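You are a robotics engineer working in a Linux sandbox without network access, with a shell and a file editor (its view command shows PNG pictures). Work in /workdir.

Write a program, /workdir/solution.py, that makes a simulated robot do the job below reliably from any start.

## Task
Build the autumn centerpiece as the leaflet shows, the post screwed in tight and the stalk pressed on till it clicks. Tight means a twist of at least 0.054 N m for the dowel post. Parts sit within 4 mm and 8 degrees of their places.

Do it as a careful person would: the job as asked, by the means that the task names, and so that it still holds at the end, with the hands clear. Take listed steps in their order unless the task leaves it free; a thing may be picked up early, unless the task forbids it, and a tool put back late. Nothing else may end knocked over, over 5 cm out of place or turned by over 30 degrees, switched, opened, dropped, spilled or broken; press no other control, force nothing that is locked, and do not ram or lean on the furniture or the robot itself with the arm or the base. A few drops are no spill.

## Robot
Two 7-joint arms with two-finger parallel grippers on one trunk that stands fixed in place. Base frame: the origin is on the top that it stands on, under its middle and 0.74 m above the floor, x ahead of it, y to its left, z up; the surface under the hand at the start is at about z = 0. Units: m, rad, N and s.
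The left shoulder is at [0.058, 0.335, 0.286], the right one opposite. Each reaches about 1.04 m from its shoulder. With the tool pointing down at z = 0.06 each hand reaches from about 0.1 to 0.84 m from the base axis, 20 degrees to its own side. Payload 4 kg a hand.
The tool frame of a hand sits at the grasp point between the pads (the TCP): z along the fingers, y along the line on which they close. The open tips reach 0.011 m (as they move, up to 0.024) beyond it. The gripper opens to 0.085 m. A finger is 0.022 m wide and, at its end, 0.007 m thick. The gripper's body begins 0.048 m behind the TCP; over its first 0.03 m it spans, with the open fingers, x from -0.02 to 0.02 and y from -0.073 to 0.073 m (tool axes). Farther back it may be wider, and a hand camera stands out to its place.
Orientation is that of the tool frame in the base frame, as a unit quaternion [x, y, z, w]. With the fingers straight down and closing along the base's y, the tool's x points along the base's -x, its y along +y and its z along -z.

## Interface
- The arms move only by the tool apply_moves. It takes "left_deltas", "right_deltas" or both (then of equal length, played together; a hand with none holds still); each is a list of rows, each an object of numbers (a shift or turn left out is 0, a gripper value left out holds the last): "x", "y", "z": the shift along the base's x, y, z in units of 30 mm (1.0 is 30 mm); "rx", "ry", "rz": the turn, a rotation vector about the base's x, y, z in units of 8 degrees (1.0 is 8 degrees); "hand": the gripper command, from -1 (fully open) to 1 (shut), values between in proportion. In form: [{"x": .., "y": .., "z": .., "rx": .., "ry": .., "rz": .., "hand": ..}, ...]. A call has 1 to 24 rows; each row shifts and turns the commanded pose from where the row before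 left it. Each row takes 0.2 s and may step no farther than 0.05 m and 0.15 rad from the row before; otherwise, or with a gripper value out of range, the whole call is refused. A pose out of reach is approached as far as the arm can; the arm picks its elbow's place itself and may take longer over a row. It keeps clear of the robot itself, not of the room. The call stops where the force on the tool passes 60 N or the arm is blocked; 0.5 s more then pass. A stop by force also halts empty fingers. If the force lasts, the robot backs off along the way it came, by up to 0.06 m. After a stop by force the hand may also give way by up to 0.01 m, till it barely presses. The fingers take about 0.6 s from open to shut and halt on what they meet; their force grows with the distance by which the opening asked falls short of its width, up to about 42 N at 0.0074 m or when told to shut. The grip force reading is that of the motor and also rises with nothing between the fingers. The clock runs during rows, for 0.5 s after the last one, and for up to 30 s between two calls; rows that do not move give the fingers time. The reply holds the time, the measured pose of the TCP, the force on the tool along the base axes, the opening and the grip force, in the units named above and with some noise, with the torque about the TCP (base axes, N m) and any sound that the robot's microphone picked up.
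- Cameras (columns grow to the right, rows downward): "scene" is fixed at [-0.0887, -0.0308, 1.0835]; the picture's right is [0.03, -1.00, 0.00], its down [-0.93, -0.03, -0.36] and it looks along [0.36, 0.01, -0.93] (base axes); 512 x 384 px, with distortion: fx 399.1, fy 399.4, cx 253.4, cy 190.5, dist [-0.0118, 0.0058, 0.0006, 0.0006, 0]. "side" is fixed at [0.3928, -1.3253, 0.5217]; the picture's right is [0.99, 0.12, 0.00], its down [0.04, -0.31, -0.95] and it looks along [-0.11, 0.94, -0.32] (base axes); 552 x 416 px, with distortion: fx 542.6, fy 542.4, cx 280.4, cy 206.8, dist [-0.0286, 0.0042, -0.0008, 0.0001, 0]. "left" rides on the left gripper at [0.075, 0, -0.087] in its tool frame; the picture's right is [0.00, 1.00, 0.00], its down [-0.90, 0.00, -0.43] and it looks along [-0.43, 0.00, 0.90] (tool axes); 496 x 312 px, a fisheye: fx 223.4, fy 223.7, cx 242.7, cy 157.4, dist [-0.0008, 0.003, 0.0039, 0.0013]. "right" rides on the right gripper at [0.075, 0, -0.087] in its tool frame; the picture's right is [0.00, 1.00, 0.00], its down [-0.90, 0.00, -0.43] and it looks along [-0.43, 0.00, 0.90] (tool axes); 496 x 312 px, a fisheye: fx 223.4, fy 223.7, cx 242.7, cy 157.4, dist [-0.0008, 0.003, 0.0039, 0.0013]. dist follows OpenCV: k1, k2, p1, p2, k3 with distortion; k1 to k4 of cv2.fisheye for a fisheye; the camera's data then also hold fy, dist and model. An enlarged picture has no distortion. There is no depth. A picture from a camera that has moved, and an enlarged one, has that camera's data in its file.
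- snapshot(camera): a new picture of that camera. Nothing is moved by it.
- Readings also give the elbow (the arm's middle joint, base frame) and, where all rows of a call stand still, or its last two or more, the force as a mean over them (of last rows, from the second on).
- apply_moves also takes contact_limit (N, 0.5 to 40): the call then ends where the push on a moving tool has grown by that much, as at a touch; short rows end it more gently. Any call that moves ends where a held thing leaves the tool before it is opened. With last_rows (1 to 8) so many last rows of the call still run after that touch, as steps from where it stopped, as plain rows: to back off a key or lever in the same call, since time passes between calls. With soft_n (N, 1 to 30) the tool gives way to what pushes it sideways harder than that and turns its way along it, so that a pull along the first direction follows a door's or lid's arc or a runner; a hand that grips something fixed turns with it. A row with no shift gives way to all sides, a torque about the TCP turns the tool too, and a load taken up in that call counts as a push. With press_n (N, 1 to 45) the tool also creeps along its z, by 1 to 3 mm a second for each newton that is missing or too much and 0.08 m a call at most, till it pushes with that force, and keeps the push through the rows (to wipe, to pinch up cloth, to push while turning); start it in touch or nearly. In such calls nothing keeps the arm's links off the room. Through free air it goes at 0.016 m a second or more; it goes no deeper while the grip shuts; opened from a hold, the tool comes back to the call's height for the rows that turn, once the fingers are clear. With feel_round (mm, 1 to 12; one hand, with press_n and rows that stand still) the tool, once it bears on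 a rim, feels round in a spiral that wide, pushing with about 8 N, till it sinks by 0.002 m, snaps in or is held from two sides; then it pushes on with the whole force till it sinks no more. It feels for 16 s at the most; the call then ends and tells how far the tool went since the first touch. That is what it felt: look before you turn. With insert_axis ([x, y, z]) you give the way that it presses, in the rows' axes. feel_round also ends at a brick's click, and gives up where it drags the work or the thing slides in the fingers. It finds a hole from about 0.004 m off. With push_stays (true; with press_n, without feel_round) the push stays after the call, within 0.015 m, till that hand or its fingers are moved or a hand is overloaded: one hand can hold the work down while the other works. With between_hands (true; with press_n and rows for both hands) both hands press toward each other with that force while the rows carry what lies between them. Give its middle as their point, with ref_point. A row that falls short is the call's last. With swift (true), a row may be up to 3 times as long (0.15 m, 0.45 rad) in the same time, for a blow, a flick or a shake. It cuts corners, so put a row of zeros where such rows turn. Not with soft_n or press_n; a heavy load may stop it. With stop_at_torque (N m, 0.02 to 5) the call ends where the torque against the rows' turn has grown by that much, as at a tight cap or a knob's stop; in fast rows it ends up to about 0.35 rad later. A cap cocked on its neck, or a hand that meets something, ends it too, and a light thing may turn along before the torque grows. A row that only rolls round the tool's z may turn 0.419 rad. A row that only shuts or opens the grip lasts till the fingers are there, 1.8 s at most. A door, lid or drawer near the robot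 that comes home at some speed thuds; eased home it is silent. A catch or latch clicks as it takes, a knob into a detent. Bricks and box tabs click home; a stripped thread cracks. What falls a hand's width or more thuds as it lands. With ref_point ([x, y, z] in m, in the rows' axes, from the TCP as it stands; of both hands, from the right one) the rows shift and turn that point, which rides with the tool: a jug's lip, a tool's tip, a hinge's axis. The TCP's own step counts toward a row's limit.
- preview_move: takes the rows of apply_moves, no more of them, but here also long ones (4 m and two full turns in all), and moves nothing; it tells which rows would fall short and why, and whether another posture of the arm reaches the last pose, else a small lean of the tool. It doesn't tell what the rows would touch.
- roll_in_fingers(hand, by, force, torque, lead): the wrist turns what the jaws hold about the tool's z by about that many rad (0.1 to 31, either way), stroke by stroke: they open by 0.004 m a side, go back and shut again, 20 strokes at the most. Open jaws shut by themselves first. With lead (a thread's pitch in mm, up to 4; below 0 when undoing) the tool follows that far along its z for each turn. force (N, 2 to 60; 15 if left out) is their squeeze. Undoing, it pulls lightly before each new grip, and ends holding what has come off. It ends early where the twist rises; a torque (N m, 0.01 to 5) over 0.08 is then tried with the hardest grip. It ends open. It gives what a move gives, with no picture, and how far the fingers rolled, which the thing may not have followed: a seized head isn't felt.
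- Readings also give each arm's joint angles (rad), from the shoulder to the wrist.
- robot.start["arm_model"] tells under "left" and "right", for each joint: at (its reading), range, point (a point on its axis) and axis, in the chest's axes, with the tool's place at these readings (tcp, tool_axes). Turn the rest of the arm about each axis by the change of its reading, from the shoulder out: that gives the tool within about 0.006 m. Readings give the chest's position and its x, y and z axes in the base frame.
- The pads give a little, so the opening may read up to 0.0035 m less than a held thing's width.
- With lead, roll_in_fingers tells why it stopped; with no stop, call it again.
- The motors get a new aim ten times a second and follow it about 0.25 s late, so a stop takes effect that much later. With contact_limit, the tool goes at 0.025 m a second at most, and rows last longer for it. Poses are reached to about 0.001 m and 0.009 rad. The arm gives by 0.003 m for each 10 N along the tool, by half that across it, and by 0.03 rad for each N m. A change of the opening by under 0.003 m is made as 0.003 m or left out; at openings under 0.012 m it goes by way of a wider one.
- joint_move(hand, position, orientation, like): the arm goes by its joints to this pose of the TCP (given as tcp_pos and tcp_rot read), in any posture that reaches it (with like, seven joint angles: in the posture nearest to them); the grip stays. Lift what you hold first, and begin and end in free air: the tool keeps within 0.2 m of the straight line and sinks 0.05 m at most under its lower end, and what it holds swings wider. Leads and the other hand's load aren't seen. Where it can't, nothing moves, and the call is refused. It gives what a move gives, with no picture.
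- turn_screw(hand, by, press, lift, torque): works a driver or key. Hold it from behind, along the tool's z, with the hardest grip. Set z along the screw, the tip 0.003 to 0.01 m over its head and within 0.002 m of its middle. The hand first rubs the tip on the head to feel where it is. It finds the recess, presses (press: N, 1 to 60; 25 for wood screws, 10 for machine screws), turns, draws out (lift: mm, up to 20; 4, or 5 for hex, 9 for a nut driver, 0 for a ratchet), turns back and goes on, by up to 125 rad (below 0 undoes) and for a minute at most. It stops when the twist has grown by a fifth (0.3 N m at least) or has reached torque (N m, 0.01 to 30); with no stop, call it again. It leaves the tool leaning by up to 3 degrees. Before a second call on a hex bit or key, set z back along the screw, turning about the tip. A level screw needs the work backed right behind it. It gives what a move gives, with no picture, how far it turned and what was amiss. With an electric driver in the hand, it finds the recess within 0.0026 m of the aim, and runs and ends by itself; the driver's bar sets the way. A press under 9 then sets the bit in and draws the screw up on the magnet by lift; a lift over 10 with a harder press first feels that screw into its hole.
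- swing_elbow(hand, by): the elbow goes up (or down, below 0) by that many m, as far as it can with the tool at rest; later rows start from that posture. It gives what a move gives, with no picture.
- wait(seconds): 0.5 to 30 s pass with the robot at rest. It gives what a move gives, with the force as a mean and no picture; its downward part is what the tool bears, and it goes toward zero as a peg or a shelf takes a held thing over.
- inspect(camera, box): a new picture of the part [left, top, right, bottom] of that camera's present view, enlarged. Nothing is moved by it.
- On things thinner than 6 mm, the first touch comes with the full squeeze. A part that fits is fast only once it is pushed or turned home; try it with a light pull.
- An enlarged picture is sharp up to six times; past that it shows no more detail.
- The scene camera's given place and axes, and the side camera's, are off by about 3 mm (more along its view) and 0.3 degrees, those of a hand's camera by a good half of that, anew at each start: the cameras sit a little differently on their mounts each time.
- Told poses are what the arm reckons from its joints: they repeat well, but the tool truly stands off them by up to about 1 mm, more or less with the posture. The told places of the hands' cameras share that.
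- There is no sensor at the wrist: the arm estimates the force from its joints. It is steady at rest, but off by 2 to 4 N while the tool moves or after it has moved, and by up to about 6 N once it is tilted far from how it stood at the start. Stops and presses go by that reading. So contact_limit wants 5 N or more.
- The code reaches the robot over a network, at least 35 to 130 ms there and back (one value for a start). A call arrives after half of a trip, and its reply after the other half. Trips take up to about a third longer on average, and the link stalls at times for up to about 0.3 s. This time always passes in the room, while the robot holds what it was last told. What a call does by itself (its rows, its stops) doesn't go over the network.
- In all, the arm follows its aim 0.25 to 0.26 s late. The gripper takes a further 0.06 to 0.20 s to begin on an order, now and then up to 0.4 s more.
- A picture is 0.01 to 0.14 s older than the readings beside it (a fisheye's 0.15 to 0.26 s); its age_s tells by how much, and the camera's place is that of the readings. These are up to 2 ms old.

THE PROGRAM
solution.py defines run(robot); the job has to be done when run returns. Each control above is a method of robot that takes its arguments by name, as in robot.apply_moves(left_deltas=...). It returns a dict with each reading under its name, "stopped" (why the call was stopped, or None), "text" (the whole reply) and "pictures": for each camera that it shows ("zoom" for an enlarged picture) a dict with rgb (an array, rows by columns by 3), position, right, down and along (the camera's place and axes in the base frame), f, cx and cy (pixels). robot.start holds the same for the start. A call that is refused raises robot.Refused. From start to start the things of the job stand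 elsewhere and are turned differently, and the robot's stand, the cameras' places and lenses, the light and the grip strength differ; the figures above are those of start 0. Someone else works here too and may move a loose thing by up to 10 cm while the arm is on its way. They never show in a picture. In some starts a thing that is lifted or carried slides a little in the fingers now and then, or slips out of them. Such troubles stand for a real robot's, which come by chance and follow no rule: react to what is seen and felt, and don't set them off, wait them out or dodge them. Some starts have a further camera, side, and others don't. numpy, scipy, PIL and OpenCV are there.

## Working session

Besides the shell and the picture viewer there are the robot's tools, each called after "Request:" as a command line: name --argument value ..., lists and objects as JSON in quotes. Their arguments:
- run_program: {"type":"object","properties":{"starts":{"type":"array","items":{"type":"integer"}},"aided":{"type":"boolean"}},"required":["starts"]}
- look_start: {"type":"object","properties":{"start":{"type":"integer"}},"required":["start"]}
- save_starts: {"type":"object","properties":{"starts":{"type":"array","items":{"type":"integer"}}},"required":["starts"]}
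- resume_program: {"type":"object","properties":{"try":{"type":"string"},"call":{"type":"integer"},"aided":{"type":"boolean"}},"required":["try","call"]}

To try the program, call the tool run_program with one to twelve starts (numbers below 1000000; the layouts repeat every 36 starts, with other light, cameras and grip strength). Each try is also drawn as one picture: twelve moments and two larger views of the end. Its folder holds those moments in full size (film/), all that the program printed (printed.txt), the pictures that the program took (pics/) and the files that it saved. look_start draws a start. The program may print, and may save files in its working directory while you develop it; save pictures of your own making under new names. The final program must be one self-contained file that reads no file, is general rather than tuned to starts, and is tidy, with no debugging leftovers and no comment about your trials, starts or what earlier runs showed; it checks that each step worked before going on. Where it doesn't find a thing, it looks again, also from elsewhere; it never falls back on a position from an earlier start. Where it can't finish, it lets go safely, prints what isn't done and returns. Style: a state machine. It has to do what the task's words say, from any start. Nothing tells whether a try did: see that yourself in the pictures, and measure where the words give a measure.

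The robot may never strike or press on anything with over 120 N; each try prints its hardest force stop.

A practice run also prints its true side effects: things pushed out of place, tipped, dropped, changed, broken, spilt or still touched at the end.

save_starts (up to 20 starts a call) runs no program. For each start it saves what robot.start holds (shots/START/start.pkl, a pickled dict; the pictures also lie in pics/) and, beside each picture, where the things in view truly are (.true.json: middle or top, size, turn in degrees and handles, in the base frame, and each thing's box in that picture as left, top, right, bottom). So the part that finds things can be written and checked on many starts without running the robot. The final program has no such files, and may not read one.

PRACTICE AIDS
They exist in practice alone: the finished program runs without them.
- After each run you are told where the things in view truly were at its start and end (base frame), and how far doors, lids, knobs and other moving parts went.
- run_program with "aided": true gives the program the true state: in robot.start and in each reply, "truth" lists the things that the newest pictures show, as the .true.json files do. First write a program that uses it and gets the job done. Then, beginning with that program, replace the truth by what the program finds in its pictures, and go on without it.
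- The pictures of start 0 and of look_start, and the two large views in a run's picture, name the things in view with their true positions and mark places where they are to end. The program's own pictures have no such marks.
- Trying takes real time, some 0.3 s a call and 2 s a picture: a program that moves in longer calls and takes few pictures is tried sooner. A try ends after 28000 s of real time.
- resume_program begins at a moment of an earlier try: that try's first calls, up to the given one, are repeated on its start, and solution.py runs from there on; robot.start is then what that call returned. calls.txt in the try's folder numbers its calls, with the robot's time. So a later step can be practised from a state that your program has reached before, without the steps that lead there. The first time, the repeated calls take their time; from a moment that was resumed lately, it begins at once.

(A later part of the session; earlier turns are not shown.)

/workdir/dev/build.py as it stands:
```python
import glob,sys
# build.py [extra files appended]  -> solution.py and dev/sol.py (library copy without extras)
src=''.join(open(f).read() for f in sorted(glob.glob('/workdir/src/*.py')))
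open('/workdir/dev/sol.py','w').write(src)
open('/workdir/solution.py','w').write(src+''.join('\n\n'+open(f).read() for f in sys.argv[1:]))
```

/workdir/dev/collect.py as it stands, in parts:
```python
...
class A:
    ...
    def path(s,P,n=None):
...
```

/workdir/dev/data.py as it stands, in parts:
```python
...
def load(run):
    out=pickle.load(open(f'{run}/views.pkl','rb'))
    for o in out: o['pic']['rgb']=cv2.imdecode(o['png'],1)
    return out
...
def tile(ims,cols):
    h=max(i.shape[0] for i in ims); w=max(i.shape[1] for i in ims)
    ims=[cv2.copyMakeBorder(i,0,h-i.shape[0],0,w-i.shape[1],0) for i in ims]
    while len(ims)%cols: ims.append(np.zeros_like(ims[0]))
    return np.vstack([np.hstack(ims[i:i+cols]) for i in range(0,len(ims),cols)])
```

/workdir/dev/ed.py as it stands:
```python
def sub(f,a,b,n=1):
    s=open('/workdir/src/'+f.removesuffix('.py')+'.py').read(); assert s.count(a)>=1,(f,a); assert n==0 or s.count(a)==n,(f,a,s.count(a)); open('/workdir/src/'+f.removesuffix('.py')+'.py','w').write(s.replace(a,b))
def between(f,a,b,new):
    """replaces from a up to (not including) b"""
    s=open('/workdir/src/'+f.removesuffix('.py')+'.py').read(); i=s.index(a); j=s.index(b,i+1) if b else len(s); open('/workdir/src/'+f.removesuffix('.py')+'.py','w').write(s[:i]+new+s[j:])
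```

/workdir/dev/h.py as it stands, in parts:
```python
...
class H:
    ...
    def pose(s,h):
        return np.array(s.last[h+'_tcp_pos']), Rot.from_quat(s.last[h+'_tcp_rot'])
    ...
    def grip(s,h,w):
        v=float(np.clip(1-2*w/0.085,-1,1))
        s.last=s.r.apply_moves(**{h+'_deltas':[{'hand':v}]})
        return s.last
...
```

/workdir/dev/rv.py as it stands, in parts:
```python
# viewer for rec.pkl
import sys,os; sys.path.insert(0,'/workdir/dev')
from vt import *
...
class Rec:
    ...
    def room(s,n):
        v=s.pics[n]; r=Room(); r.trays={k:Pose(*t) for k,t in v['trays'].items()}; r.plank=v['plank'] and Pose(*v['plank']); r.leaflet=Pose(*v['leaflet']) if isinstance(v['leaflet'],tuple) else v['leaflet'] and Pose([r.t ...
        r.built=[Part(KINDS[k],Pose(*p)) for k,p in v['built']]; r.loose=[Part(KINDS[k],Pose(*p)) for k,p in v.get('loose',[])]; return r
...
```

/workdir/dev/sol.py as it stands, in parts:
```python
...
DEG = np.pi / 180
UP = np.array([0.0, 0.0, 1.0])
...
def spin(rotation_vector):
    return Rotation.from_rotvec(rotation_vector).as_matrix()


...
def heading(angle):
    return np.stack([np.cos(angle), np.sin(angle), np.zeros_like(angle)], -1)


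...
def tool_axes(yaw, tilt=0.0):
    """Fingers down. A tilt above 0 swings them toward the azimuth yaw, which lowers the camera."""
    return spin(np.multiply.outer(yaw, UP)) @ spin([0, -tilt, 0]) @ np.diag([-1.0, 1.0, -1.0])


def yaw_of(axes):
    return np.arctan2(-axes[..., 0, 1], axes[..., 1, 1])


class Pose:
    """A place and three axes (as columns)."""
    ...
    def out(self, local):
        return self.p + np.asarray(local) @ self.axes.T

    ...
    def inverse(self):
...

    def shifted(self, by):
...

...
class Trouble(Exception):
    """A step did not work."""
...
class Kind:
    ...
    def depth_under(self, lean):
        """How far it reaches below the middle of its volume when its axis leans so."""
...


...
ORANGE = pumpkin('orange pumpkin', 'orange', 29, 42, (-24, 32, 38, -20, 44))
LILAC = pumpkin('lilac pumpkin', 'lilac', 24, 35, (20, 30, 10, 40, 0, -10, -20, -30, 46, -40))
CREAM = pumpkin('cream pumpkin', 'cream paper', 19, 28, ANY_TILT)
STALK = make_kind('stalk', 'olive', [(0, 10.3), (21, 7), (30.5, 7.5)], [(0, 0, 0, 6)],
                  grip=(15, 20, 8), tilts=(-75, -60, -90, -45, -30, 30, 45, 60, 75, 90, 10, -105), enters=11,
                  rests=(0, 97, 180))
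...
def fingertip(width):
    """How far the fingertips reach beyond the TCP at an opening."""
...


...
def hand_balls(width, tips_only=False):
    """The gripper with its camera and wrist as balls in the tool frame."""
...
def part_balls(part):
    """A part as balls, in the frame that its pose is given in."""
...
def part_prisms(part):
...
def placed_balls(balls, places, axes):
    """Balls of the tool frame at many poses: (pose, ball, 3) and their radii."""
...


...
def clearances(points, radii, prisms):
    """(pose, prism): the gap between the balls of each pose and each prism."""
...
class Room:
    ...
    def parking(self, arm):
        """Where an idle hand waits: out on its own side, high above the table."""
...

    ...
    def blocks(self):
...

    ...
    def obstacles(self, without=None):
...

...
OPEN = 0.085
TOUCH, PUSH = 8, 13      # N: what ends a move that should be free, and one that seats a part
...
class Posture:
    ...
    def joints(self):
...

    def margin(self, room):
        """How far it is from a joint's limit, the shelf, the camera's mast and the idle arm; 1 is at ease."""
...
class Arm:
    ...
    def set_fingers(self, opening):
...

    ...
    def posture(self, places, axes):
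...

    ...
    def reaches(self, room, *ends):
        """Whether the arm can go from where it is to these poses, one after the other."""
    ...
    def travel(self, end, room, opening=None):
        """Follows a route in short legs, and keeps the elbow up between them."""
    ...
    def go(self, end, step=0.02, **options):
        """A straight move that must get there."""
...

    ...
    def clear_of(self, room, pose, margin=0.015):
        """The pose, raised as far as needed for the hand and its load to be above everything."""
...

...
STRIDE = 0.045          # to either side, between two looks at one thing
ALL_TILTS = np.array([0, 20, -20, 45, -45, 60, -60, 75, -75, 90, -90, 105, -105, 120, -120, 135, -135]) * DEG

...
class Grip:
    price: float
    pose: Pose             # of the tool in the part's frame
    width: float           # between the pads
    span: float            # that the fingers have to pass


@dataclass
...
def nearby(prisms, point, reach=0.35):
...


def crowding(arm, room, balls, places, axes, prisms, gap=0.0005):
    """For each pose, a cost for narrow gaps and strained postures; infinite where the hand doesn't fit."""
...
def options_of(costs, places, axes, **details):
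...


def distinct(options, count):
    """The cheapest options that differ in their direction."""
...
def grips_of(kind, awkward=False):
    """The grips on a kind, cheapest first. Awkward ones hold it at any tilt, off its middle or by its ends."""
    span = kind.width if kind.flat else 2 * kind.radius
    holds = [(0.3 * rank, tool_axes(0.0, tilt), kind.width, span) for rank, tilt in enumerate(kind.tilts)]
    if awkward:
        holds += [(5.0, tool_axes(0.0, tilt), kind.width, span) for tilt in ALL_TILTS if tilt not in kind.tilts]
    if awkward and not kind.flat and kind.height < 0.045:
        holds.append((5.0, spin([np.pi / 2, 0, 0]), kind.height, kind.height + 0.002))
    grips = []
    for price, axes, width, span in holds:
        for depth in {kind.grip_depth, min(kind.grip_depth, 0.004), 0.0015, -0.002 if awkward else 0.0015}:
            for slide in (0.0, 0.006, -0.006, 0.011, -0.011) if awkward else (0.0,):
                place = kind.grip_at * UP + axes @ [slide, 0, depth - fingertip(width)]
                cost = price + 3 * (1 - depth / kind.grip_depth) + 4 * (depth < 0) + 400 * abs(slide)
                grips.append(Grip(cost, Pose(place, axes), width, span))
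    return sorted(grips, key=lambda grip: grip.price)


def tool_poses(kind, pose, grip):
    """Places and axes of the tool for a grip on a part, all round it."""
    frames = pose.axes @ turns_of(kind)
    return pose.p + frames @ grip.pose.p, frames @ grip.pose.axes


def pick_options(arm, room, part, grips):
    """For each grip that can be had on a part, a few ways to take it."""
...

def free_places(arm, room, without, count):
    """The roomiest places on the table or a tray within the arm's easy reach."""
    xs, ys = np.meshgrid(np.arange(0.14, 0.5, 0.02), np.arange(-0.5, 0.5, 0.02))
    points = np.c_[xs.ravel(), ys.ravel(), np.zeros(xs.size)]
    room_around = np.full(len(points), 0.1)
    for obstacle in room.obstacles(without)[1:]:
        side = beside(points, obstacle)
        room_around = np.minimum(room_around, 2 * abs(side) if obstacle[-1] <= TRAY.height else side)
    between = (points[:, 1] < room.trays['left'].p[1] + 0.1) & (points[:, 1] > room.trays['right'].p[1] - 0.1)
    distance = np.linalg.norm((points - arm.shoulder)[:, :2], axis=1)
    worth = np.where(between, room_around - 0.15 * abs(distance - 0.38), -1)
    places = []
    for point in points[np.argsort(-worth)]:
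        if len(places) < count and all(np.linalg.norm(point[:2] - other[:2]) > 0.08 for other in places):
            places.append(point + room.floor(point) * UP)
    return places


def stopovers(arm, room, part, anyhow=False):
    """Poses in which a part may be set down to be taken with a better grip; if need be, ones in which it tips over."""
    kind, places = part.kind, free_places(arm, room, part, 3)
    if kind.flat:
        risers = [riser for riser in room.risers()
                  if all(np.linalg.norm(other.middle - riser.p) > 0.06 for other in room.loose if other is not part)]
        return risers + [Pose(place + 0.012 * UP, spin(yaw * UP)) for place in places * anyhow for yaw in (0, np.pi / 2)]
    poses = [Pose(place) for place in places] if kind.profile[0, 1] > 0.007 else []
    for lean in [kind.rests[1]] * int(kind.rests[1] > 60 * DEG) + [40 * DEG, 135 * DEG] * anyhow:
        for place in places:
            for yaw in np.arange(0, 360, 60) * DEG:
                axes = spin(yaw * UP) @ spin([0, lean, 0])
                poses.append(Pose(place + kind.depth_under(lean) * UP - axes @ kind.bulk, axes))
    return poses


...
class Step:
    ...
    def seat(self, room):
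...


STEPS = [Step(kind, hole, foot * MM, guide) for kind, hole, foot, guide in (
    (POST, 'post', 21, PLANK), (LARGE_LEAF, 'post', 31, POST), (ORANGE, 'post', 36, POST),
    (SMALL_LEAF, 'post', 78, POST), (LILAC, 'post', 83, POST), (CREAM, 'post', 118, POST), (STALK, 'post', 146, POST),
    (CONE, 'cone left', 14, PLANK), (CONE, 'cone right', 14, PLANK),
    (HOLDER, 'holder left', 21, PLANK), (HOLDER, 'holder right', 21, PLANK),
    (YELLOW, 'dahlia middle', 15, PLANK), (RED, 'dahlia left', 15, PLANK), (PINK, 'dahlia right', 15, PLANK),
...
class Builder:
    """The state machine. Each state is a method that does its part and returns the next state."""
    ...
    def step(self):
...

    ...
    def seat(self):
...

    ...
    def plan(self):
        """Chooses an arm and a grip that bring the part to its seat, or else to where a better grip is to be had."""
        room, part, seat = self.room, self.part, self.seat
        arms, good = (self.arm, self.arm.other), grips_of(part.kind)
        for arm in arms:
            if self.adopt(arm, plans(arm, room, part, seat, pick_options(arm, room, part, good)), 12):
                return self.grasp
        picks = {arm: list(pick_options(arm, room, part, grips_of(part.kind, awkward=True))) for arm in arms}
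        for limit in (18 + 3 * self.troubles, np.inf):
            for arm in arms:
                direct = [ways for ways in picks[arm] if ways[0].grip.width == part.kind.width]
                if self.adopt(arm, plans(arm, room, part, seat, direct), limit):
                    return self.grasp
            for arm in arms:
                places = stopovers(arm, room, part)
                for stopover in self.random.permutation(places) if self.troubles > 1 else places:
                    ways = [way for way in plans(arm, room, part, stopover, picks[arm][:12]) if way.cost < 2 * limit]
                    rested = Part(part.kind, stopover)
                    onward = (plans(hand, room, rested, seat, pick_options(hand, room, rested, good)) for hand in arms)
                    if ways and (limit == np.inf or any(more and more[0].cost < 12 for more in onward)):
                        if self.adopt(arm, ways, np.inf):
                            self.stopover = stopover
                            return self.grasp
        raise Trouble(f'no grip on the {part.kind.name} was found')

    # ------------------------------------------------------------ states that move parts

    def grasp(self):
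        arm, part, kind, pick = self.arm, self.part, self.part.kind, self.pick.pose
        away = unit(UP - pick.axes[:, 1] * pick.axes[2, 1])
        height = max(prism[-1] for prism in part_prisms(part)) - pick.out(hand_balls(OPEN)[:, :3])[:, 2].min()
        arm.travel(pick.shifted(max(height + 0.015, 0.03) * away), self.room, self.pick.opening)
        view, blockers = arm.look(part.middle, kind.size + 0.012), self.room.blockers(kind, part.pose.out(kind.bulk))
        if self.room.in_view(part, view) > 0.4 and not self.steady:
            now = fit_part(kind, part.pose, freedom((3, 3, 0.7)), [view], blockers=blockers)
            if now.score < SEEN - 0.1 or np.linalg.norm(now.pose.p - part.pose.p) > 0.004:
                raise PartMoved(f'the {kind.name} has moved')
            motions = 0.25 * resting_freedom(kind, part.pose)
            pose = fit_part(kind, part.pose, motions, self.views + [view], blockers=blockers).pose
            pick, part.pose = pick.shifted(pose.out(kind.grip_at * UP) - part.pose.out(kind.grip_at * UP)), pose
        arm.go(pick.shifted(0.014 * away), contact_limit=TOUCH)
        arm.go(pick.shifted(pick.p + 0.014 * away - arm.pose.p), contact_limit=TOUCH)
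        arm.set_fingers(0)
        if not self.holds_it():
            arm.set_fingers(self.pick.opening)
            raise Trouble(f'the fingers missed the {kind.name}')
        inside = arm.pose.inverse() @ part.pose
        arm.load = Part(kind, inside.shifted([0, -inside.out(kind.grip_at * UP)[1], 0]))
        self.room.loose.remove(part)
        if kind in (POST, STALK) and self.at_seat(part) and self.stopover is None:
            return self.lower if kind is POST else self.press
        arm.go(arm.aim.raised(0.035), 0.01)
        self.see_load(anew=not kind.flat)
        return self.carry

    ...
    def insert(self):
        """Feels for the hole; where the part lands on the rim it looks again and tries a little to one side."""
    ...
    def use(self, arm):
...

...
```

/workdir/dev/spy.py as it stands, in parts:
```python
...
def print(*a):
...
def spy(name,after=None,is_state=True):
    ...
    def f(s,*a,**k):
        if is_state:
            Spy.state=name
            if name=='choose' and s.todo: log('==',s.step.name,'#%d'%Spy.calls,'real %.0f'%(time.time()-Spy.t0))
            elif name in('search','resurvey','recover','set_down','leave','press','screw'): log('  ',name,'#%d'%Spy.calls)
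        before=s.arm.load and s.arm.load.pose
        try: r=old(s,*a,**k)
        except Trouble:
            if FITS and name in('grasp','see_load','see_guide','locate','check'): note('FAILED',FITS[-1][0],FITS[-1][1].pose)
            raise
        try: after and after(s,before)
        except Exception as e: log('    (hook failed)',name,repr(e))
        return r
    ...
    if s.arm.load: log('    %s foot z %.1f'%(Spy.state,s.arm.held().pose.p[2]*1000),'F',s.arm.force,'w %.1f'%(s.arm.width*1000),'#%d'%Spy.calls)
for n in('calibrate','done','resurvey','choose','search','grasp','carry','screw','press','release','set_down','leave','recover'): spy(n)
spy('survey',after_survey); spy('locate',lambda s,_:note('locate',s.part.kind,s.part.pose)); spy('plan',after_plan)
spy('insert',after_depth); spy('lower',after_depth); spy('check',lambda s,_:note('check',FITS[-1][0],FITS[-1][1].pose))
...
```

View /workdir/m.png

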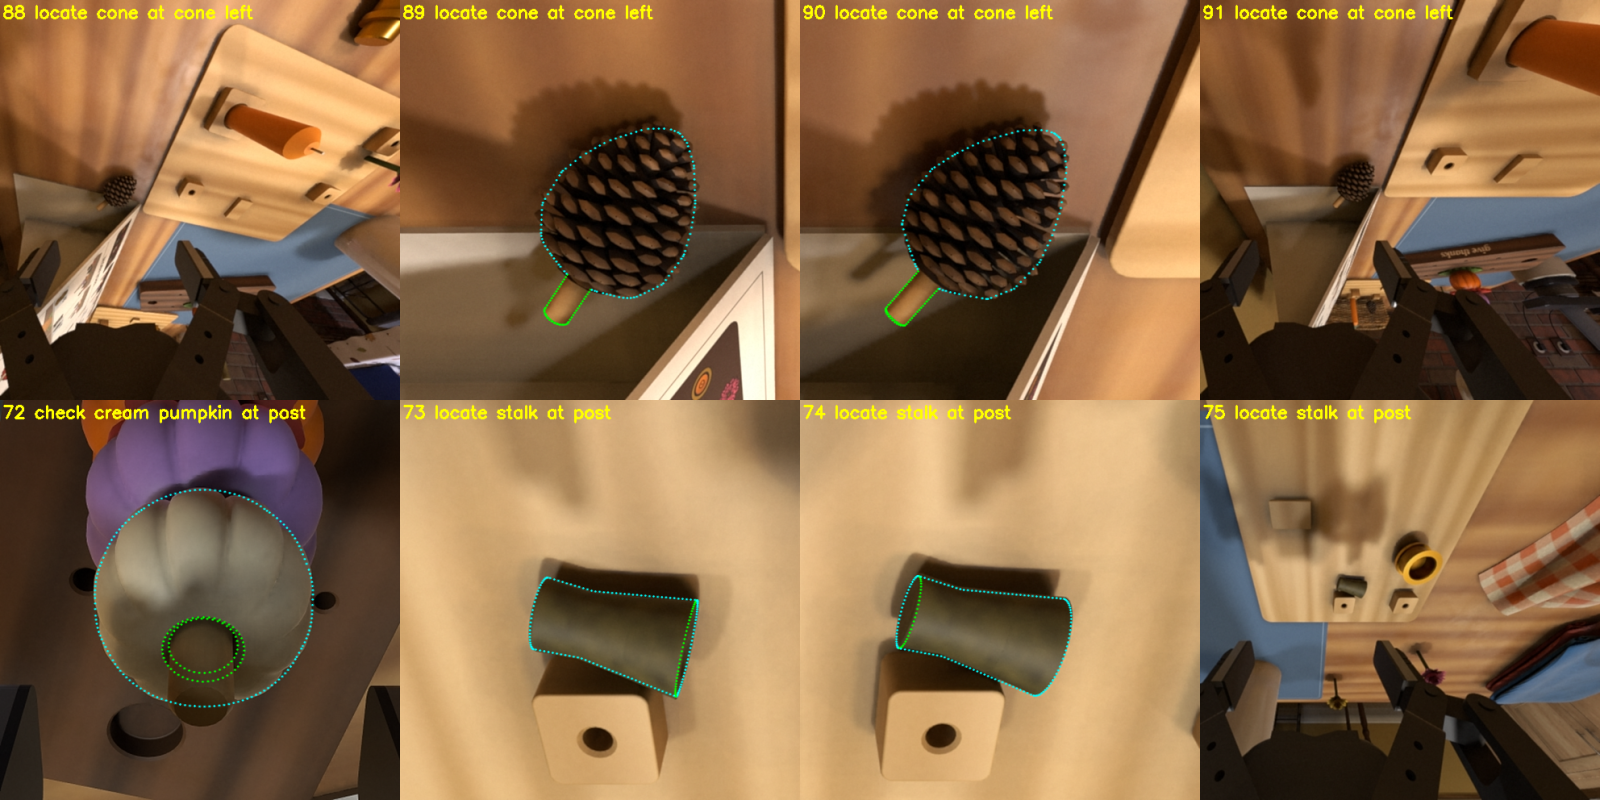

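```bash
cd /workdir && cat dev/prof.py; cat dev/vt.py | head -30; ls shots | head -40 | tr '\n' ' '
```

```text
import sys; sys.path.insert(0,'dev')
from rv import *
np.set_printoptions(precision=1,suppress=True,linewidth=200)
def cases(kinds,run='018',states=('locate','grasp','carry','check'),limit=70):
    out=[]
    for d in sorted(glob.glob(f'runs/{run}_start*')):
        if not os.path.exists(d+'/rec.pkl'): continue
        R=Rec(d)
        for n,v in R.pics.items():
            if v['state'] not in states or not v['truth']: continue
            for t in v['truth']:
                k=NAMES.get(t['name'])
                if k in kinds and v['step'].startswith(k.name) and t['tilt']<=1 and np.linalg.norm(np.subtract(t['centre'],v['focus']))<0.025:
                    t=dict(t); t['tilt']=0; out.append((d,n,k,part_of(t).pose))
    rng=np.random.default_rng(0); out=[out[i] for i in sorted(rng.permutation(len(out))[:limit])]
    res=[]; cur=None
    for d,n,k,pose in out:
        if d!=cur: R=Rec(d); cur=d
        P=R[n]; c=P.colour(k.colours); 
        if P.scale(pose.p)<2000: continue
        P.shares={nm:(c if i==0 else 0) for i,nm in enumerate(k.colours)}; P.v=None; P.rgb=P.raw=None; res.append((P,k,pose)); R.cache.clear()
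    return res
def offsets(C,prof):
    acc={}; mm=np.arange(-5,5.01,0.25)
    for P,k,pose in C:
        kk=replace(k,profile=prof); e=edges_of(kk,pose,P); e=e.only(e.outer)
        if len(e.points)<8: continue
        pr=Probes(P,e,k.colours,pose.p,freedom((2,2,2)),np.eye(4)); T=pr.table(0.0); z=pose.into(e.points)[:,2]*1000
        for i in range(pr.count):
            j=np.abs(prof[:,0]*1000-z[i]).argmin()
            acc.setdefault(j,[]).append(np.interp(mm*1e-3*pr.scale[i],np.arange(-pr.half,pr.half+1),T[i]))
    for j in sorted(acc):
        m=np.mean(acc[j],0); print(prof[j]*1000,'n',len(acc[j]),'best off %.2f peak %.2f at0 %.2f'%(mm[ndimage.gaussian_filter1d(m,2).argmax()],m.max(),m[20]))
if __name__=='__main__':
    C=cases([CONE]); print(len(C))
    for prof in ([(0, 3.4), (0.6, 4), (17, 4), (17.01, 7, 1), (20, 12, 1), (24, 17, 1), (31, 20.5, 1), (41, 20.5, 1), (48,18.3,1),(55, 15.5, 1), (65, 9.5, 1), (70, 4, 1)],):
        offsets(C,make_kind('x','',prof).profile)
    C=cases([RED,YELLOW,PINK]); print(len(C))
    offsets(C,RED.profile)
from truth import *
import pickle,time
np.set_printoptions(precision=2,suppress=True,linewidth=200)
MOUNT0=Pose(np.array([75,0,-87])*MM,np.array([[0,1,0],[-0.9027,0,-0.4302],[-0.4302,0,0.9027]]).T)
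def picture_of(v,offset=(0,0,0)):
    d=dict(v['pic']); d['rgb']=cv2.imdecode(v['png'],1)
    ax=np.array([d['right'],d['down'],d['along']]).T; u,_,w=np.linalg.svd(ax); ax=u@w
    if 'tool' in v: p=v['tool'][0]; wd=v['width']
    else: p=v['reading'][v['side']+'_tcp_pos']; wd=v['reading'][v['side']+'_grip_width']
    tool=Pose(p,ax@MOUNT0.axes.T)
    P=Picture(d,Pose(tool.out(MOUNT0.p+offset),ax),tool,wd,None)
    P.focus=v['focus'] if 'focus' in v else P.at_height(P.size/2,0.03) if v['tag'] in('survey','pre','aside','after') else tool.out([0,0,0.02])
    P.v=v; P.raw=d['rgb']; return P
def views(run): return pickle.load(open(f'/workdir/runs/{run}/views.pkl','rb'))
def draw(im,P,edges,col=(0,255,255),s=1):
    e=edges.only(P.shows(edges.points))
    for u,o in zip(P.project(e.points),e.outer):
        cv2.circle(im,tuple(int(x) for x in np.round(((u+0.5)*s-0.5)*16)),12,col if o else (0,255,0),-1,cv2.LINE_AA,4)
    return im
def over(P,kind,pose,txt='',s=1):
    im=cv2.resize(P.raw,None,fx=s,fy=s,interpolation=cv2.INTER_CUBIC); draw(im,P,edges_of(kind,pose,P),s=s); cv2.putText(im,txt,(3,14),0,0.45,(255,255,0),1); return im
def sheet(ims,cols,name='m.png',w=None):
    if w: ims=[cv2.resize(i,None,fx=w/max(i.shape[:2]),fy=w/max(i.shape[:2]),interpolation=cv2.INTER_AREA) for i in ims]
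    h=max(i.shape[0] for i in ims); w=max(i.shape[1] for i in ims)
    ims=[cv2.copyMakeBorder(i,0,h-i.shape[0],0,w-i.shape[1],0) for i in ims]
    while len(ims)%cols: ims.append(np.zeros_like(ims[0]))
    cv2.imwrite('/workdir/'+name,np.vstack([np.hstack(ims[i:i+cols]) for i in range(0,len(ims),cols)])[...,::-1])
KINDS={k.name:k for k in list(NAMES.values())+[STALK]}

def silhouette(P,part,shrink,zr=None):
0 1 10 11 12 13 14 15 16 17 18 19 2 20 21 22 23 3 4 5 6 7 8 9 
```

```bash
cd /workdir && cat > dev/fake.py <<'E'
# offline planning on recorded rooms
import sys; sys.path.insert(0,'/workdir/dev')
from rv import *
import sol, time
START=pickle.load(open('/workdir/shots/0/start.pkl','rb'))
class Fake:
    start=START
    class Refused(Exception): pass
    def preview_move(s,**k): return dict(text='ok')
def builder(room,step):
    B=Builder(Fake()); B.room=room; B.todo=STEPS[[s.name for s in STEPS].index(step):]
    def park(arm): arm.aim=arm.pose=room.parking(arm)
    B.park=park
    for a in(B.left,B.right): park(a); a.joints=a.posture(a.pose.p,a.pose.axes).joints(); a.width=OPEN
    return B
def recorded(run,n):
    R=Rec(run); room=R.room(n); B=builder(room,R.pics[n]['step'])
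    B.part=min((p for p in room.loose if p.kind is B.step.kind),key=lambda p:np.linalg.norm(p.middle-R.pics[n]['focus']))
    return B
def describe(B):
    g=B.part.pose.inverse()@B.pick.pose
    return '%s %s tilt %.0f price %.1f w %.0f cost %.1f+%.1f open %.0f'%(B.arm.side,'stopover' if B.stopover else 'direct',np.degrees(np.arctan2(-g.axes[2,0],-g.axes[2,2])),B.pick.grip.price,B.pick.grip.width*1000,B.pick.cost,B.place.cost,B.pick.opening*1000)
E
cat > /tmp/a.py <<'E'
import sys; sys.path.insert(0,'/workdir/dev')
from fake import *
for run,n in(('024_start18',75),('024_start17',91)):
    B=recorded(run,n); part=B.part
    print(part.middle*1000,part.pose.axis,B.room.leaflet.p,[ (b.pose.p*1000) for b in B.room.blocks() if np.linalg.norm(b.pose.p-part.middle)<0.06])
    for arm in(B.right,B.left):
        P=list(pick_options(arm,B.room,part,grips_of(part.kind,True))); print(arm.side,len(P),[(round(p[0].grip.price,1),round(p[0].grip.width*1000),round(p[0].cost,1)) for p in P][:20])
    t=time.time()
    try: B.plan(); print(describe(B))
    except Trouble as e: print(e)
    print(time.time()-t)
E
python3 /tmp/a.py
```

```text
[ 275.28 -485.94   16.82] [ 0.23  0.97 -0.06] [ 0.49 -0.18  0.  ] [array([ 251.29, -478.11,    9.  ])]
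right 0 []
left 0 []
no grip on the stalk was found
2.852480888366699
[ 540.03 -301.51   19.96] [-0.61 -0.73 -0.32] [ 0.5  -0.08  0.  ] []
right 0 []
left 0 []
no grip on the cone was found
2.734750747680664
```

```bash
cd /workdir && cat > /tmp/a.py <<'E'
import sys; sys.path.insert(0,'/workdir/dev')
from fake import *
B=recorded('024_start18',75); part=B.part; arm=B.right; room=B.room
prisms=nearby(room.obstacles(without=part),part.middle)
for grip in grips_of(STALK,True):
    if grip.width!=STALK.height: continue
    places,axes=tool_poses(part.kind,part.pose,grip)
    able=(abs(axes[:,2,1])<0.27)&(axes[:,2,2]<-0.5); places,axes=places[able],axes[able]
    balls=np.vstack([hand_balls(grip.span+0.005),hand_balls(grip.width,tips_only=True)])
    g=clearances(*placed_balls(balls,places,axes),prisms)
    print('%.1f'%grip.price,(g.min(1)*1000).round(1),arm.posture(places,axes).margin(room).round(1))
    break
print(axes[:,:,2].round(2).T)
print(arm.posture(places,axes).values.round(2))
E
python3 /tmp/a.py
```

```text
5.0 [-10.1 -13.1 -10.   -6.5  -5.8  -4.9  -3.8  -2.6  -2.3  -3.6  -4.7  -5.7  -6.4  -6.9  -7.4 -24.8] [-3.4 -4.1 -4.4 -4.1 -3.4 -2.6 -1.6 -1.1 -1.  -1.  -1.  -1.  -1.  -1.  -1.  -1. ]
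[[ 0.81  0.73  0.64  0.54  0.43  0.31  0.19  0.06 -0.06 -0.19 -0.31 -0.43 -0.54 -0.64 -0.73 -0.81]
 [-0.23 -0.22 -0.2  -0.18 -0.16 -0.13 -0.1  -0.07 -0.04 -0.01  0.02  0.05  0.08  0.11  0.14  0.16]
 [-0.54 -0.65 -0.74 -0.82 -0.89 -0.94 -0.98 -1.   -1.   -0.98 -0.95 -0.9  -0.84 -0.76 -0.67 -0.57]]
[[-2.13 -0.83  0.13  2.19  1.43  1.93]
 [-1.83 -0.64  0.1   2.16  1.99  2.15]
 [-1.46 -0.33  0.09  2.36  2.09  1.58]
 [-1.12 -0.02  0.1   2.68  2.    1.01]
 [-0.89  0.16  0.12  2.89  1.2   0.52]
 [-0.73  0.23  0.16  2.96  0.66  0.34]
 [-0.63  0.24  0.2   3.05  0.29  0.3 ]
 [-0.55  0.23  0.24 -1.87  0.03  1.59]
 [-0.51  0.2   0.28 -0.3   0.24  3.11]
 [-0.47  0.16  0.32 -0.23  0.44 -3.13]
 [-0.45  0.11  0.36 -0.2   0.63 -3.12]
 [-0.43  0.06  0.39 -0.18  0.81 -3.12]
 [-0.41  0.01  0.43 -0.17  0.98 -3.12]
 [-0.4  -0.05  0.46 -0.17  1.14 -3.12]
 [-0.4  -0.11  0.5  -0.16  1.29 -3.12]
 [-0.39 -0.16  0.53 -0.16  1.44 -3.12]]
```

```bash
cd /workdir && python3 - <<'E'
import sys; sys.path.insert(0,'dev')
from ed import *
sub('f_plan',"""    width: float           # between the pads
    span: float            # that the fingers have to pass
""","""    width: float           # between the pads
    span: float            # that the fingers have to pass
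    point: np.ndarray      # of the part's axis, midway between the pads
""")
between('f_plan',"    span = kind.width if kind.flat else 2 * kind.radius\n","def tool_poses","""    sides = (kind.width, kind.width if kind.flat else 2 * kind.radius, kind.grip_at * UP)
    holds = [(0.3 * rank, tool_axes(0.0, tilt), *sides) for rank, tilt in enumerate(kind.tilts)]
    if awkward:
        holds += [(5.0, tool_axes(0.0, tilt), *sides) for tilt in ALL_TILTS if tilt not in kind.tilts]
    if awkward and not kind.flat and kind.height < 0.045:
        ends = (kind.height, kind.height + 0.002, kind.height / 2 * UP)
        holds += [(5.0, spin([turn, 0, 0]), *ends) for turn in (np.pi / 2, -np.pi / 2)]
    grips = []
    for price, axes, width, span, point in holds:
        for depth in {kind.grip_depth, min(kind.grip_depth, 0.004), 0.0015, -0.002 if awkward else 0.0015}:
            for slide in (0.0, 0.006, -0.006, 0.011, -0.011) if awkward else (0.0,):
                place = point + axes @ [slide, 0, depth - fingertip(width)]
                cost = price + 3 * (1 - depth / kind.grip_depth) + 4 * (depth < 0) + 400 * abs(slide)
                grips.append(Grip(cost, Pose(place, axes), width, span, point))
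    return sorted(grips, key=lambda grip: grip.price)


""")
sub('f_plan',"def free_places(",'''def shoves(arm, room, part):
    """Strokes (cost, start, way) with which the shut fingers push a part to where it has more room, best first."""
    bulk, body, balls = part.pose.out(part.kind.bulk), part_balls(part), hand_balls(0.0)
    floor, others = room.floor(bulk), nearby(room.obstacles(without=part), bulk)
    walls = others[others[:, -1] > floor + 0.003]
    axes = np.concatenate([tool_axes(np.arange(0, 360, 30) * DEG, tilt * DEG) for tilt in (0, 20, -20, 40, -40)])
    tips = axes @ hand_balls(0.0, tips_only=True)[:, :3].T
    tips = np.c_[tips[:, :2].mean(2), tips[:, 2].min(1)]
    strokes = []
    for way in heading(np.arange(0, 360, 20) * DEG):
        gaps = clearances(body[:, :3] + np.linspace(0 * way, SHOVE * way, 5)[:, None], body[:, 3], walls)
        if (gaps < np.minimum(gaps[0], 0) - 0.002).any():
            continue
        distance = np.linalg.norm((bulk + SHOVE * way - arm.shoulder)[:2])
        cramped = 5 * np.exp(-gaps[-1] / 0.02).sum() + 40 * abs(distance - 0.38)
        behind = ((bulk - part.pose.out(part.kind.skin)) @ way).max() + 0.018
        for aside in (0.0, 0.01, -0.01):
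            places = bulk - behind * way + aside * np.cross(UP, way) - 0.7 * (bulk[2] - floor) * UP - tips
            costs = crowding(arm, room, balls, places, axes, np.array(part_prisms(part))) + cramped + 200 * abs(aside)
            for share in (0.0, 0.33, 0.67, 1.0):
                able = np.isfinite(costs)
                if able.any():
                    along = places[able] + share * (SHOVE + 0.01) * way
                    costs[able] += crowding(arm, room, balls, along, axes[able], others) / 4
            strokes += [(option.cost, option.pose, way) for option in distinct(options_of(costs, places, axes), 1)]
    return sorted(strokes, key=lambda stroke: stroke[0])


def free_places(''')
sub('f_plan',"ALL_TILTS =","SHOVE = 0.04            # how far a part is pushed out of a tight spot\nALL_TILTS =")
sub('g_job',"""        raise Trouble(f'no grip on the {part.kind.name} was found')
""","""        return self.shove
""")
sub('g_job',"""    def grasp(self):
        arm, part, kind, pick = self.arm, self.part, self.part.kind, self.pick.pose
""",'''    def shove(self):
        """Pushes a part on which no grip can be had out of its tight spot."""
        room, part = self.room, self.part
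        strokes = [(cost + 2 * self.troubles * self.random.random(), arm, start, way)
                   for arm in (self.left, self.right) for cost, start, way in shoves(arm, room, part)]
        for _, arm, start, way in sorted(strokes, key=lambda stroke: stroke[0])[:8]:
            self.use(arm)
            arm.set_fingers(0)
            if arm.reaches(room, start, start.shifted(SHOVE * way)):
                arm.travel(arm.clear_of(room, start), room)
                arm.go(start, contact_limit=TOUCH)
                arm.slide(start.shifted((SHOVE + 0.01) * way), contact_limit=TOUCH)
                part.pose = part.pose.shifted(arm.pose.p - start.p - 0.01 * way)
                arm.slide(arm.aim.shifted(-0.005 * way))
                break
        raise Trouble(f'the {part.kind.name} lay where it could not be gripped')

    def grasp(self):
        arm, part, kind, pick, point = self.arm, self.part, self.part.kind, self.pick.pose, self.pick.grip.point
''')
sub('g_job',"pick.shifted(pose.out(kind.grip_at * UP) - part.pose.out(kind.grip_at * UP)), pose","pick.shifted(pose.out(point) - part.pose.out(point)), pose")
sub('g_job',"-inside.out(kind.grip_at * UP)[1]","-inside.out(point)[1]")
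sub('../dev/spy',"'set_down','leave','press','screw'): log","'set_down','leave','press','screw','shove'): log")
sub('../dev/spy',"for n in('calibrate',","for n in('shove','calibrate',")
sub('../dev/spy',"spy('plan',after_plan)","spy('plan',after_plan)")
E
python3 dev/build.py; cat > /tmp/a.py <<'E'
import sys; sys.path.insert(0,'/workdir/dev')
from fake import *
for run,n in(('024_start18',75),('024_start17',91)):
    B=recorded(run,n); part=B.part
    t=time.time(); st=B.plan(); print(st.__name__, st.__name__=='grasp' and describe(B),time.time()-t)
    for arm in(B.right,B.left):
        t=time.time(); S=shoves(arm,B.room,part); print(arm.side,len(S),time.time()-t)
        for c,p,w in S[:5]:
            old=part.pose; part.pose=old.shifted(SHOVE*w); n=len(list(pick_options(arm,B.room,part,grips_of(part.kind)))); part.pose=old
            print('  %.1f'%c,w[:2],(p.p-part.middle)*1000,p.axis,n)
E
python3 /tmp/a.py
```

```text
grasp right stopover tilt 161 price 7.4 w 30 cost 10.6+0.9 open 48 6.895197629928589
right 6 1.7557320594787598
  30.1 [0.77 0.64] [-20.59 -40.22  20.95] [ 0.    0.34 -0.94] 8
  30.5 [0.5  0.87] [-12.7  -43.21  20.95] [ 0.17  0.3  -0.94] 8
  30.8 [0.5  0.87] [-17.24 -46.56  20.08] [ 0.    0.64 -0.77] 8
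  32.0 [0.94 0.34] [-28.84 -31.27  20.95] [ 0.    0.34 -0.94] 8
  33.0 [0.17 0.98] [ -0.32 -42.4   20.95] [ 0.17  0.3  -0.94] 6
left 1 0.3225746154785156
  58.8 [ 0.17 -0.98] [ 2.93 51.51 20.08] [-0.   -0.64 -0.77] 0
shove False 3.087780714035034
right 0 0.2934129238128662
left 0 0.197983980178833
```

```bash
cd /workdir && python3 - <<'E'
import sys; sys.path.insert(0,'dev')
from ed import *
between('f_plan',"def shoves(","def free_places(",'''def ways_out(arm, room, part, prisms):
    """(cost, way): the level directions in which a part can slide, and how cramped it would lie then."""
    body, walls = part_balls(part), prisms[prisms[:, -1] > room.floor(part.middle) + 0.003]
    for way in heading(np.arange(0, 360, 20) * DEG):
        gaps = clearances(body[:, :3] + np.linspace(0 * way, DRAG * way, 6)[:, None], body[:, 3], walls)
        if gaps.min() > min(gaps[0].min(), 0) - 0.002:
            distance = np.linalg.norm((part.middle + DRAG * way - arm.shoulder)[:2])
            yield 5 * np.exp(-gaps[-1] / 0.02).sum() + 40 * abs(distance - 0.38), way


def drags(arm, room, part):
    """(option, way): the fingers pinch a part anyhow and drag it that way, or push it there shut."""
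    bulk, skin = part.pose.out(part.kind.bulk), part.pose.out(part.kind.skin)
    low, prisms = 0.7 * (bulk[2] - room.floor(bulk)) * UP, nearby(room.obstacles(without=part), bulk)
    ways = sorted(ways_out(arm, room, part, prisms), key=lambda pair: pair[0])
    holds = []
    for yaw in np.arange(0, 360, 15) * DEG:
        across = heading(np.array(yaw + np.pi / 2))
        sides = (skin - bulk) @ across
        if np.ptp(sides) + 0.01 < OPEN:
            holds.append((0, yaw, np.ptp(sides) + 0.01, (sides.min() + sides.max()) / 2 * across, ways))
    for cramped, way in ways:
        behind = ((skin - bulk) @ way).min() - 0.015
        holds += [(8, yaw_of(UP[None] * 0 + np.eye(3)) + np.arctan2(way[1], way[0]) + turn * DEG, 0.0, behind * way, [(cramped, way)])
                  for turn in (0, 90, 180, 270)]
    for price, yaw, opening, offset, onward in holds:
        axes = np.array([tool_axes(yaw, tilt * DEG) for tilt in (0, 15, -15, 30, -30, 45, -45) for _ in range(3)])
        aside = np.tile([0, 0.007, -0.007], 7)[:, None]
        tips = axes @ hand_balls(opening, tips_only=True)[:, :3].T
        places = bulk + offset - low + aside * heading(np.array(yaw)) - np.c_[tips[:, :2].mean(2), tips[:, 2].min(1)]
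        costs = crowding(arm, room, hand_balls(opening), places, axes, prisms) + price + 300 * abs(aside[:, 0])
        for option in distinct(options_of(costs, places, axes, opening=opening), 1):
            for cramped, way in onward[:4]:
                stroke = option.pose.p + np.linspace(0 * way, DRAG * way, 5)
                along = crowding(arm, room, hand_balls(opening), stroke, np.array([option.pose.axes] * 5), prisms)
                if np.isfinite(along).all():
                    yield replace(option, cost=option.cost + cramped), way


''')
sub('f_plan',"yaw_of(UP[None] * 0 + np.eye(3)) + ","")
sub('f_plan',"SHOVE = 0.04            # how far a part is pushed out of a tight spot","DRAG = 0.05             # how far a part is dragged out of a tight spot")
E
python3 dev/build.py; cat > /tmp/a.py <<'E'
import sys; sys.path.insert(0,'/workdir/dev')
from fake import *
for run,n in(('024_start18',75),('024_start17',91)):
    B=recorded(run,n); part=B.part
    for arm in(B.right,B.left):
        t=time.time(); S=sorted(drags(arm,B.room,part),key=lambda s:s[0].cost); print(arm.side,len(S),time.time()-t)
        for o,w in S[:5]:
            p=o.pose;old=part.pose; part.pose=old.shifted(DRAG*w); n=len(list(pick_options(arm,B.room,part,grips_of(part.kind)))); part.pose=old
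            print('  %.1f open %.0f'%(o.cost,o.opening*1000),w[:2],(p.p-part.middle)*1000,p.axis,n)
E
python3 /tmp/a.py
cat > dev/mc.py <<'E'
# how often does a part that lies anyhow have no grip?
import sys; sys.path.insert(0,'/workdir/dev')
from fake import *
from multiprocessing import Pool
def job(a):
    run,seed=a; rng=np.random.default_rng(seed); R=Rec(run); out=[]
    firsts={}
    for n,v in R.pics.items():
        if v['state']=='locate': firsts.setdefault(v['step'],n)
    for step,n in firsts.items():
      for rep in range(int(sys.argv[1])):
        room=R.room(n); B=builder(room,step); kind=B.step.kind
        part=min((p for p in room.loose if p.kind is kind),key=lambda p:np.linalg.norm(p.middle-R.pics[n]['focus']))
        home=part.middle; obs=room.obstacles(without=part)
        for _ in range(50):
            base=home+(B.seat.p-home)*rng.choice([0,0,rng.random()]); pt=base+rng.uniform(0.02,0.1)*heading(np.array(rng.uniform(0,6.28))); pt[2]=0
            lean=kind.rests[min(1,len(kind.rests)-1)] if kind not in(ORANGE,LILAC,CREAM) else rng.choice([0,0,75*DEG])
            axes=spin(rng.uniform(0,6.28)*UP)@spin([0,lean,0]); fl=room.floor(pt)
            part.pose=Pose(pt+(fl+kind.depth_under(lean))*UP-axes@kind.bulk,axes)
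            sk=part.pose.out(np.vstack([kind.skin,kind.body]))+0.0015*UP
            if clearances(sk[None],np.zeros(len(sk)),obs).min()>0: break
        else: continue
        if any(next(pick_options(arm,room,part,grips_of(kind,True)),None) for arm in(B.left,B.right)): out.append((kind.name,'ok')); continue
        S=sorted(((o,w,arm) for arm in(B.left,B.right) for o,w in drags(arm,room,part)),key=lambda s:s[0].cost); res='none'
        if S:
            o,w,arm=S[0]; part.pose=part.pose.shifted(DRAG*w); res=('pinch' if o.opening else 'push')+('+' if any(next(pick_options(arm,room,part,grips_of(kind,True)),None) for arm in(B.left,B.right)) else '-')+(' (pinch too)' if not o.opening and any(s[0].opening for s in S) else '')
        out.append((kind.name,res)); print(run,step,(pt*1000).round(),res,flush=True)
    return out
if __name__=='__main__':
    import collections
    res=sum(Pool(2).map(job,[('024_start%d'%s,s) for s in(3,6,11,12,14,15,16,18,19,20)]),[])
    print(sorted(collections.Counter(res).items()))
E
OMP_NUM_THREADS=1 timeout 550 python3 dev/mc.py 4
```

```text
right 19 0.9230403900146484
  28.0 open 42 [0.5  0.87] [ 5.55 -1.58 18.73] [-0.25  0.07 -0.97] 8
  28.3 open 45 [1. 0.] [ 4.22 -5.24 18.2 ] [-0.18  0.18 -0.97] 8
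  29.2 open 44 [0.94 0.34] [ 5.12 -0.33 18.41] [-0.26  0.   -0.97] 8
  29.9 open 44 [0.77 0.64] [ 5.12 -0.33 18.41] [-0.26  0.   -0.97] 8
  29.9 open 44 [0.5  0.87] [ 5.12 -0.33 18.41] [-0.26  0.   -0.97] 8
left 0 0.2661254405975342
right 21 1.2995796203613281
  23.1 open 58 [ 0.17 -0.98] [ -0.37 -16.64   6.81] [ 0.    0.71 -0.71] 21
  23.2 open 58 [ 0.17 -0.98] [ -0.37 -16.64   6.81] [ 0.    0.71 -0.71] 21
  23.4 open 58 [-0.17 -0.98] [ -0.37 -16.64   6.81] [ 0.    0.71 -0.71] 15
  23.5 open 58 [-0.17 -0.98] [ -0.37 -16.64   6.81] [ 0.    0.71 -0.71] 15
  25.1 open 51 [ 0.17 -0.98] [ -7.44 -24.14   7.82] [ 0.18  0.68 -0.71] 21
left 0 0.21758103370666504
024_start11 large leaf at post [328. 329.   0.] none
024_start3 post at post [476. 279.   0.] pinch+
024_start11 large leaf at post [315.  90.   0.] pinch+
024_start3 large leaf at post [313. 131.   0.] pinch+
024_start3 large leaf at post [366. 251.   0.] push+
024_start11 yellow dahlia at dahlia middle [ 232. -316.    0.] pinch+
024_start6 post at post [524. 304.   0.] pinch+
024_start11 candle at holder left [277.  98.   0.] push-
024_start6 large leaf at post [258. 266.   0.] pinch+
024_start11 candle at holder left [379. 420.   0.] push+
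024_start12 large leaf at post [303. 182.   0.] pinch+
024_start6 candle at holder left [ 430. -426.    0.] pinch+
024_start12 yellow dahlia at dahlia middle [  45. -407.    0.] pinch+
024_start12 candle at holder left [ 404. -411.    0.] pinch+
024_start16 large leaf at post [308. 226.   0.] push+
024_start14 candle at holder right [129. 144.   0.] push+
024_start16 small leaf at post [ 321. -253.    0.] pinch+
024_start16 small leaf at post [ 357. -182.    0.] pinch+
024_start15 small leaf at post [ 315. -298.    0.] pinch+
024_start15 red dahlia at dahlia left [350. 331.   0.] pinch-
024_start15 candle at holder left [439. 361.   0.] push-
024_start16 candle at holder left [299. 152.   0.] none
024_start15 candle at holder left [250.  81.   0.] pinch+
024_start18 post at post [467.  34.   0.] pinch+
024_start18 large leaf at post [353. 161.   0.] pinch+
024_start19 post at post [267.  32.   0.] push+
024_start19 small leaf at post [ 373. -277.    0.] pinch+
024_start18 red dahlia at dahlia left [43. 66.  0.] pinch+
024_start19 cone at cone right [261. 336.   0.] push+
024_start18 candle at holder left [ 465. -565.    0.] pinch+
024_start18 candle at holder left [ 469. -498.    0.] pinch+
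024_start20 small leaf at post [ 397. -441.    0.] pinch+
024_start18 candle at holder right [267. -73.   0.] push+
024_start18 candle at holder right [521. 256.   0.] push-
024_start20 candle at holder left [435. 238.   0.] push-
[(('candle', 'none'), 1), (('candle', 'ok'), 67), (('candle', 'pinch+'), 5), (('candle', 'push+'), 3), (('candle', 'push-'), 4), (('cone', 'ok'), 79), (('cone', 'push+'), 1), (('cream pumpkin', 'ok'), 40), (('holder', 'ok'), 80), (('large leaf', 'none'), 1), (('large leaf', 'ok'), 32), (('large leaf', 'pinch+'), 5), (('large leaf', 'push+'), 2), (('lilac pumpkin', 'ok'), 40), (('orange pumpkin', 'ok'), 40), (('pink dahlia', 'ok'), 40), (('post', 'ok'), 36), (('post', 'pinch+'), 3), (('post', 'push+'), 1), (('red dahlia', 'ok'), 38), (('red dahlia', 'pinch+'), 1), (('red dahlia', 'pinch-'), 1), (('small leaf', 'ok'), 35), (('small leaf', 'pinch+'), 5), (('stalk', 'ok'), 40), (('yellow dahlia', 'ok'), 38), (('yellow dahlia', 'pinch+'), 2)]
```

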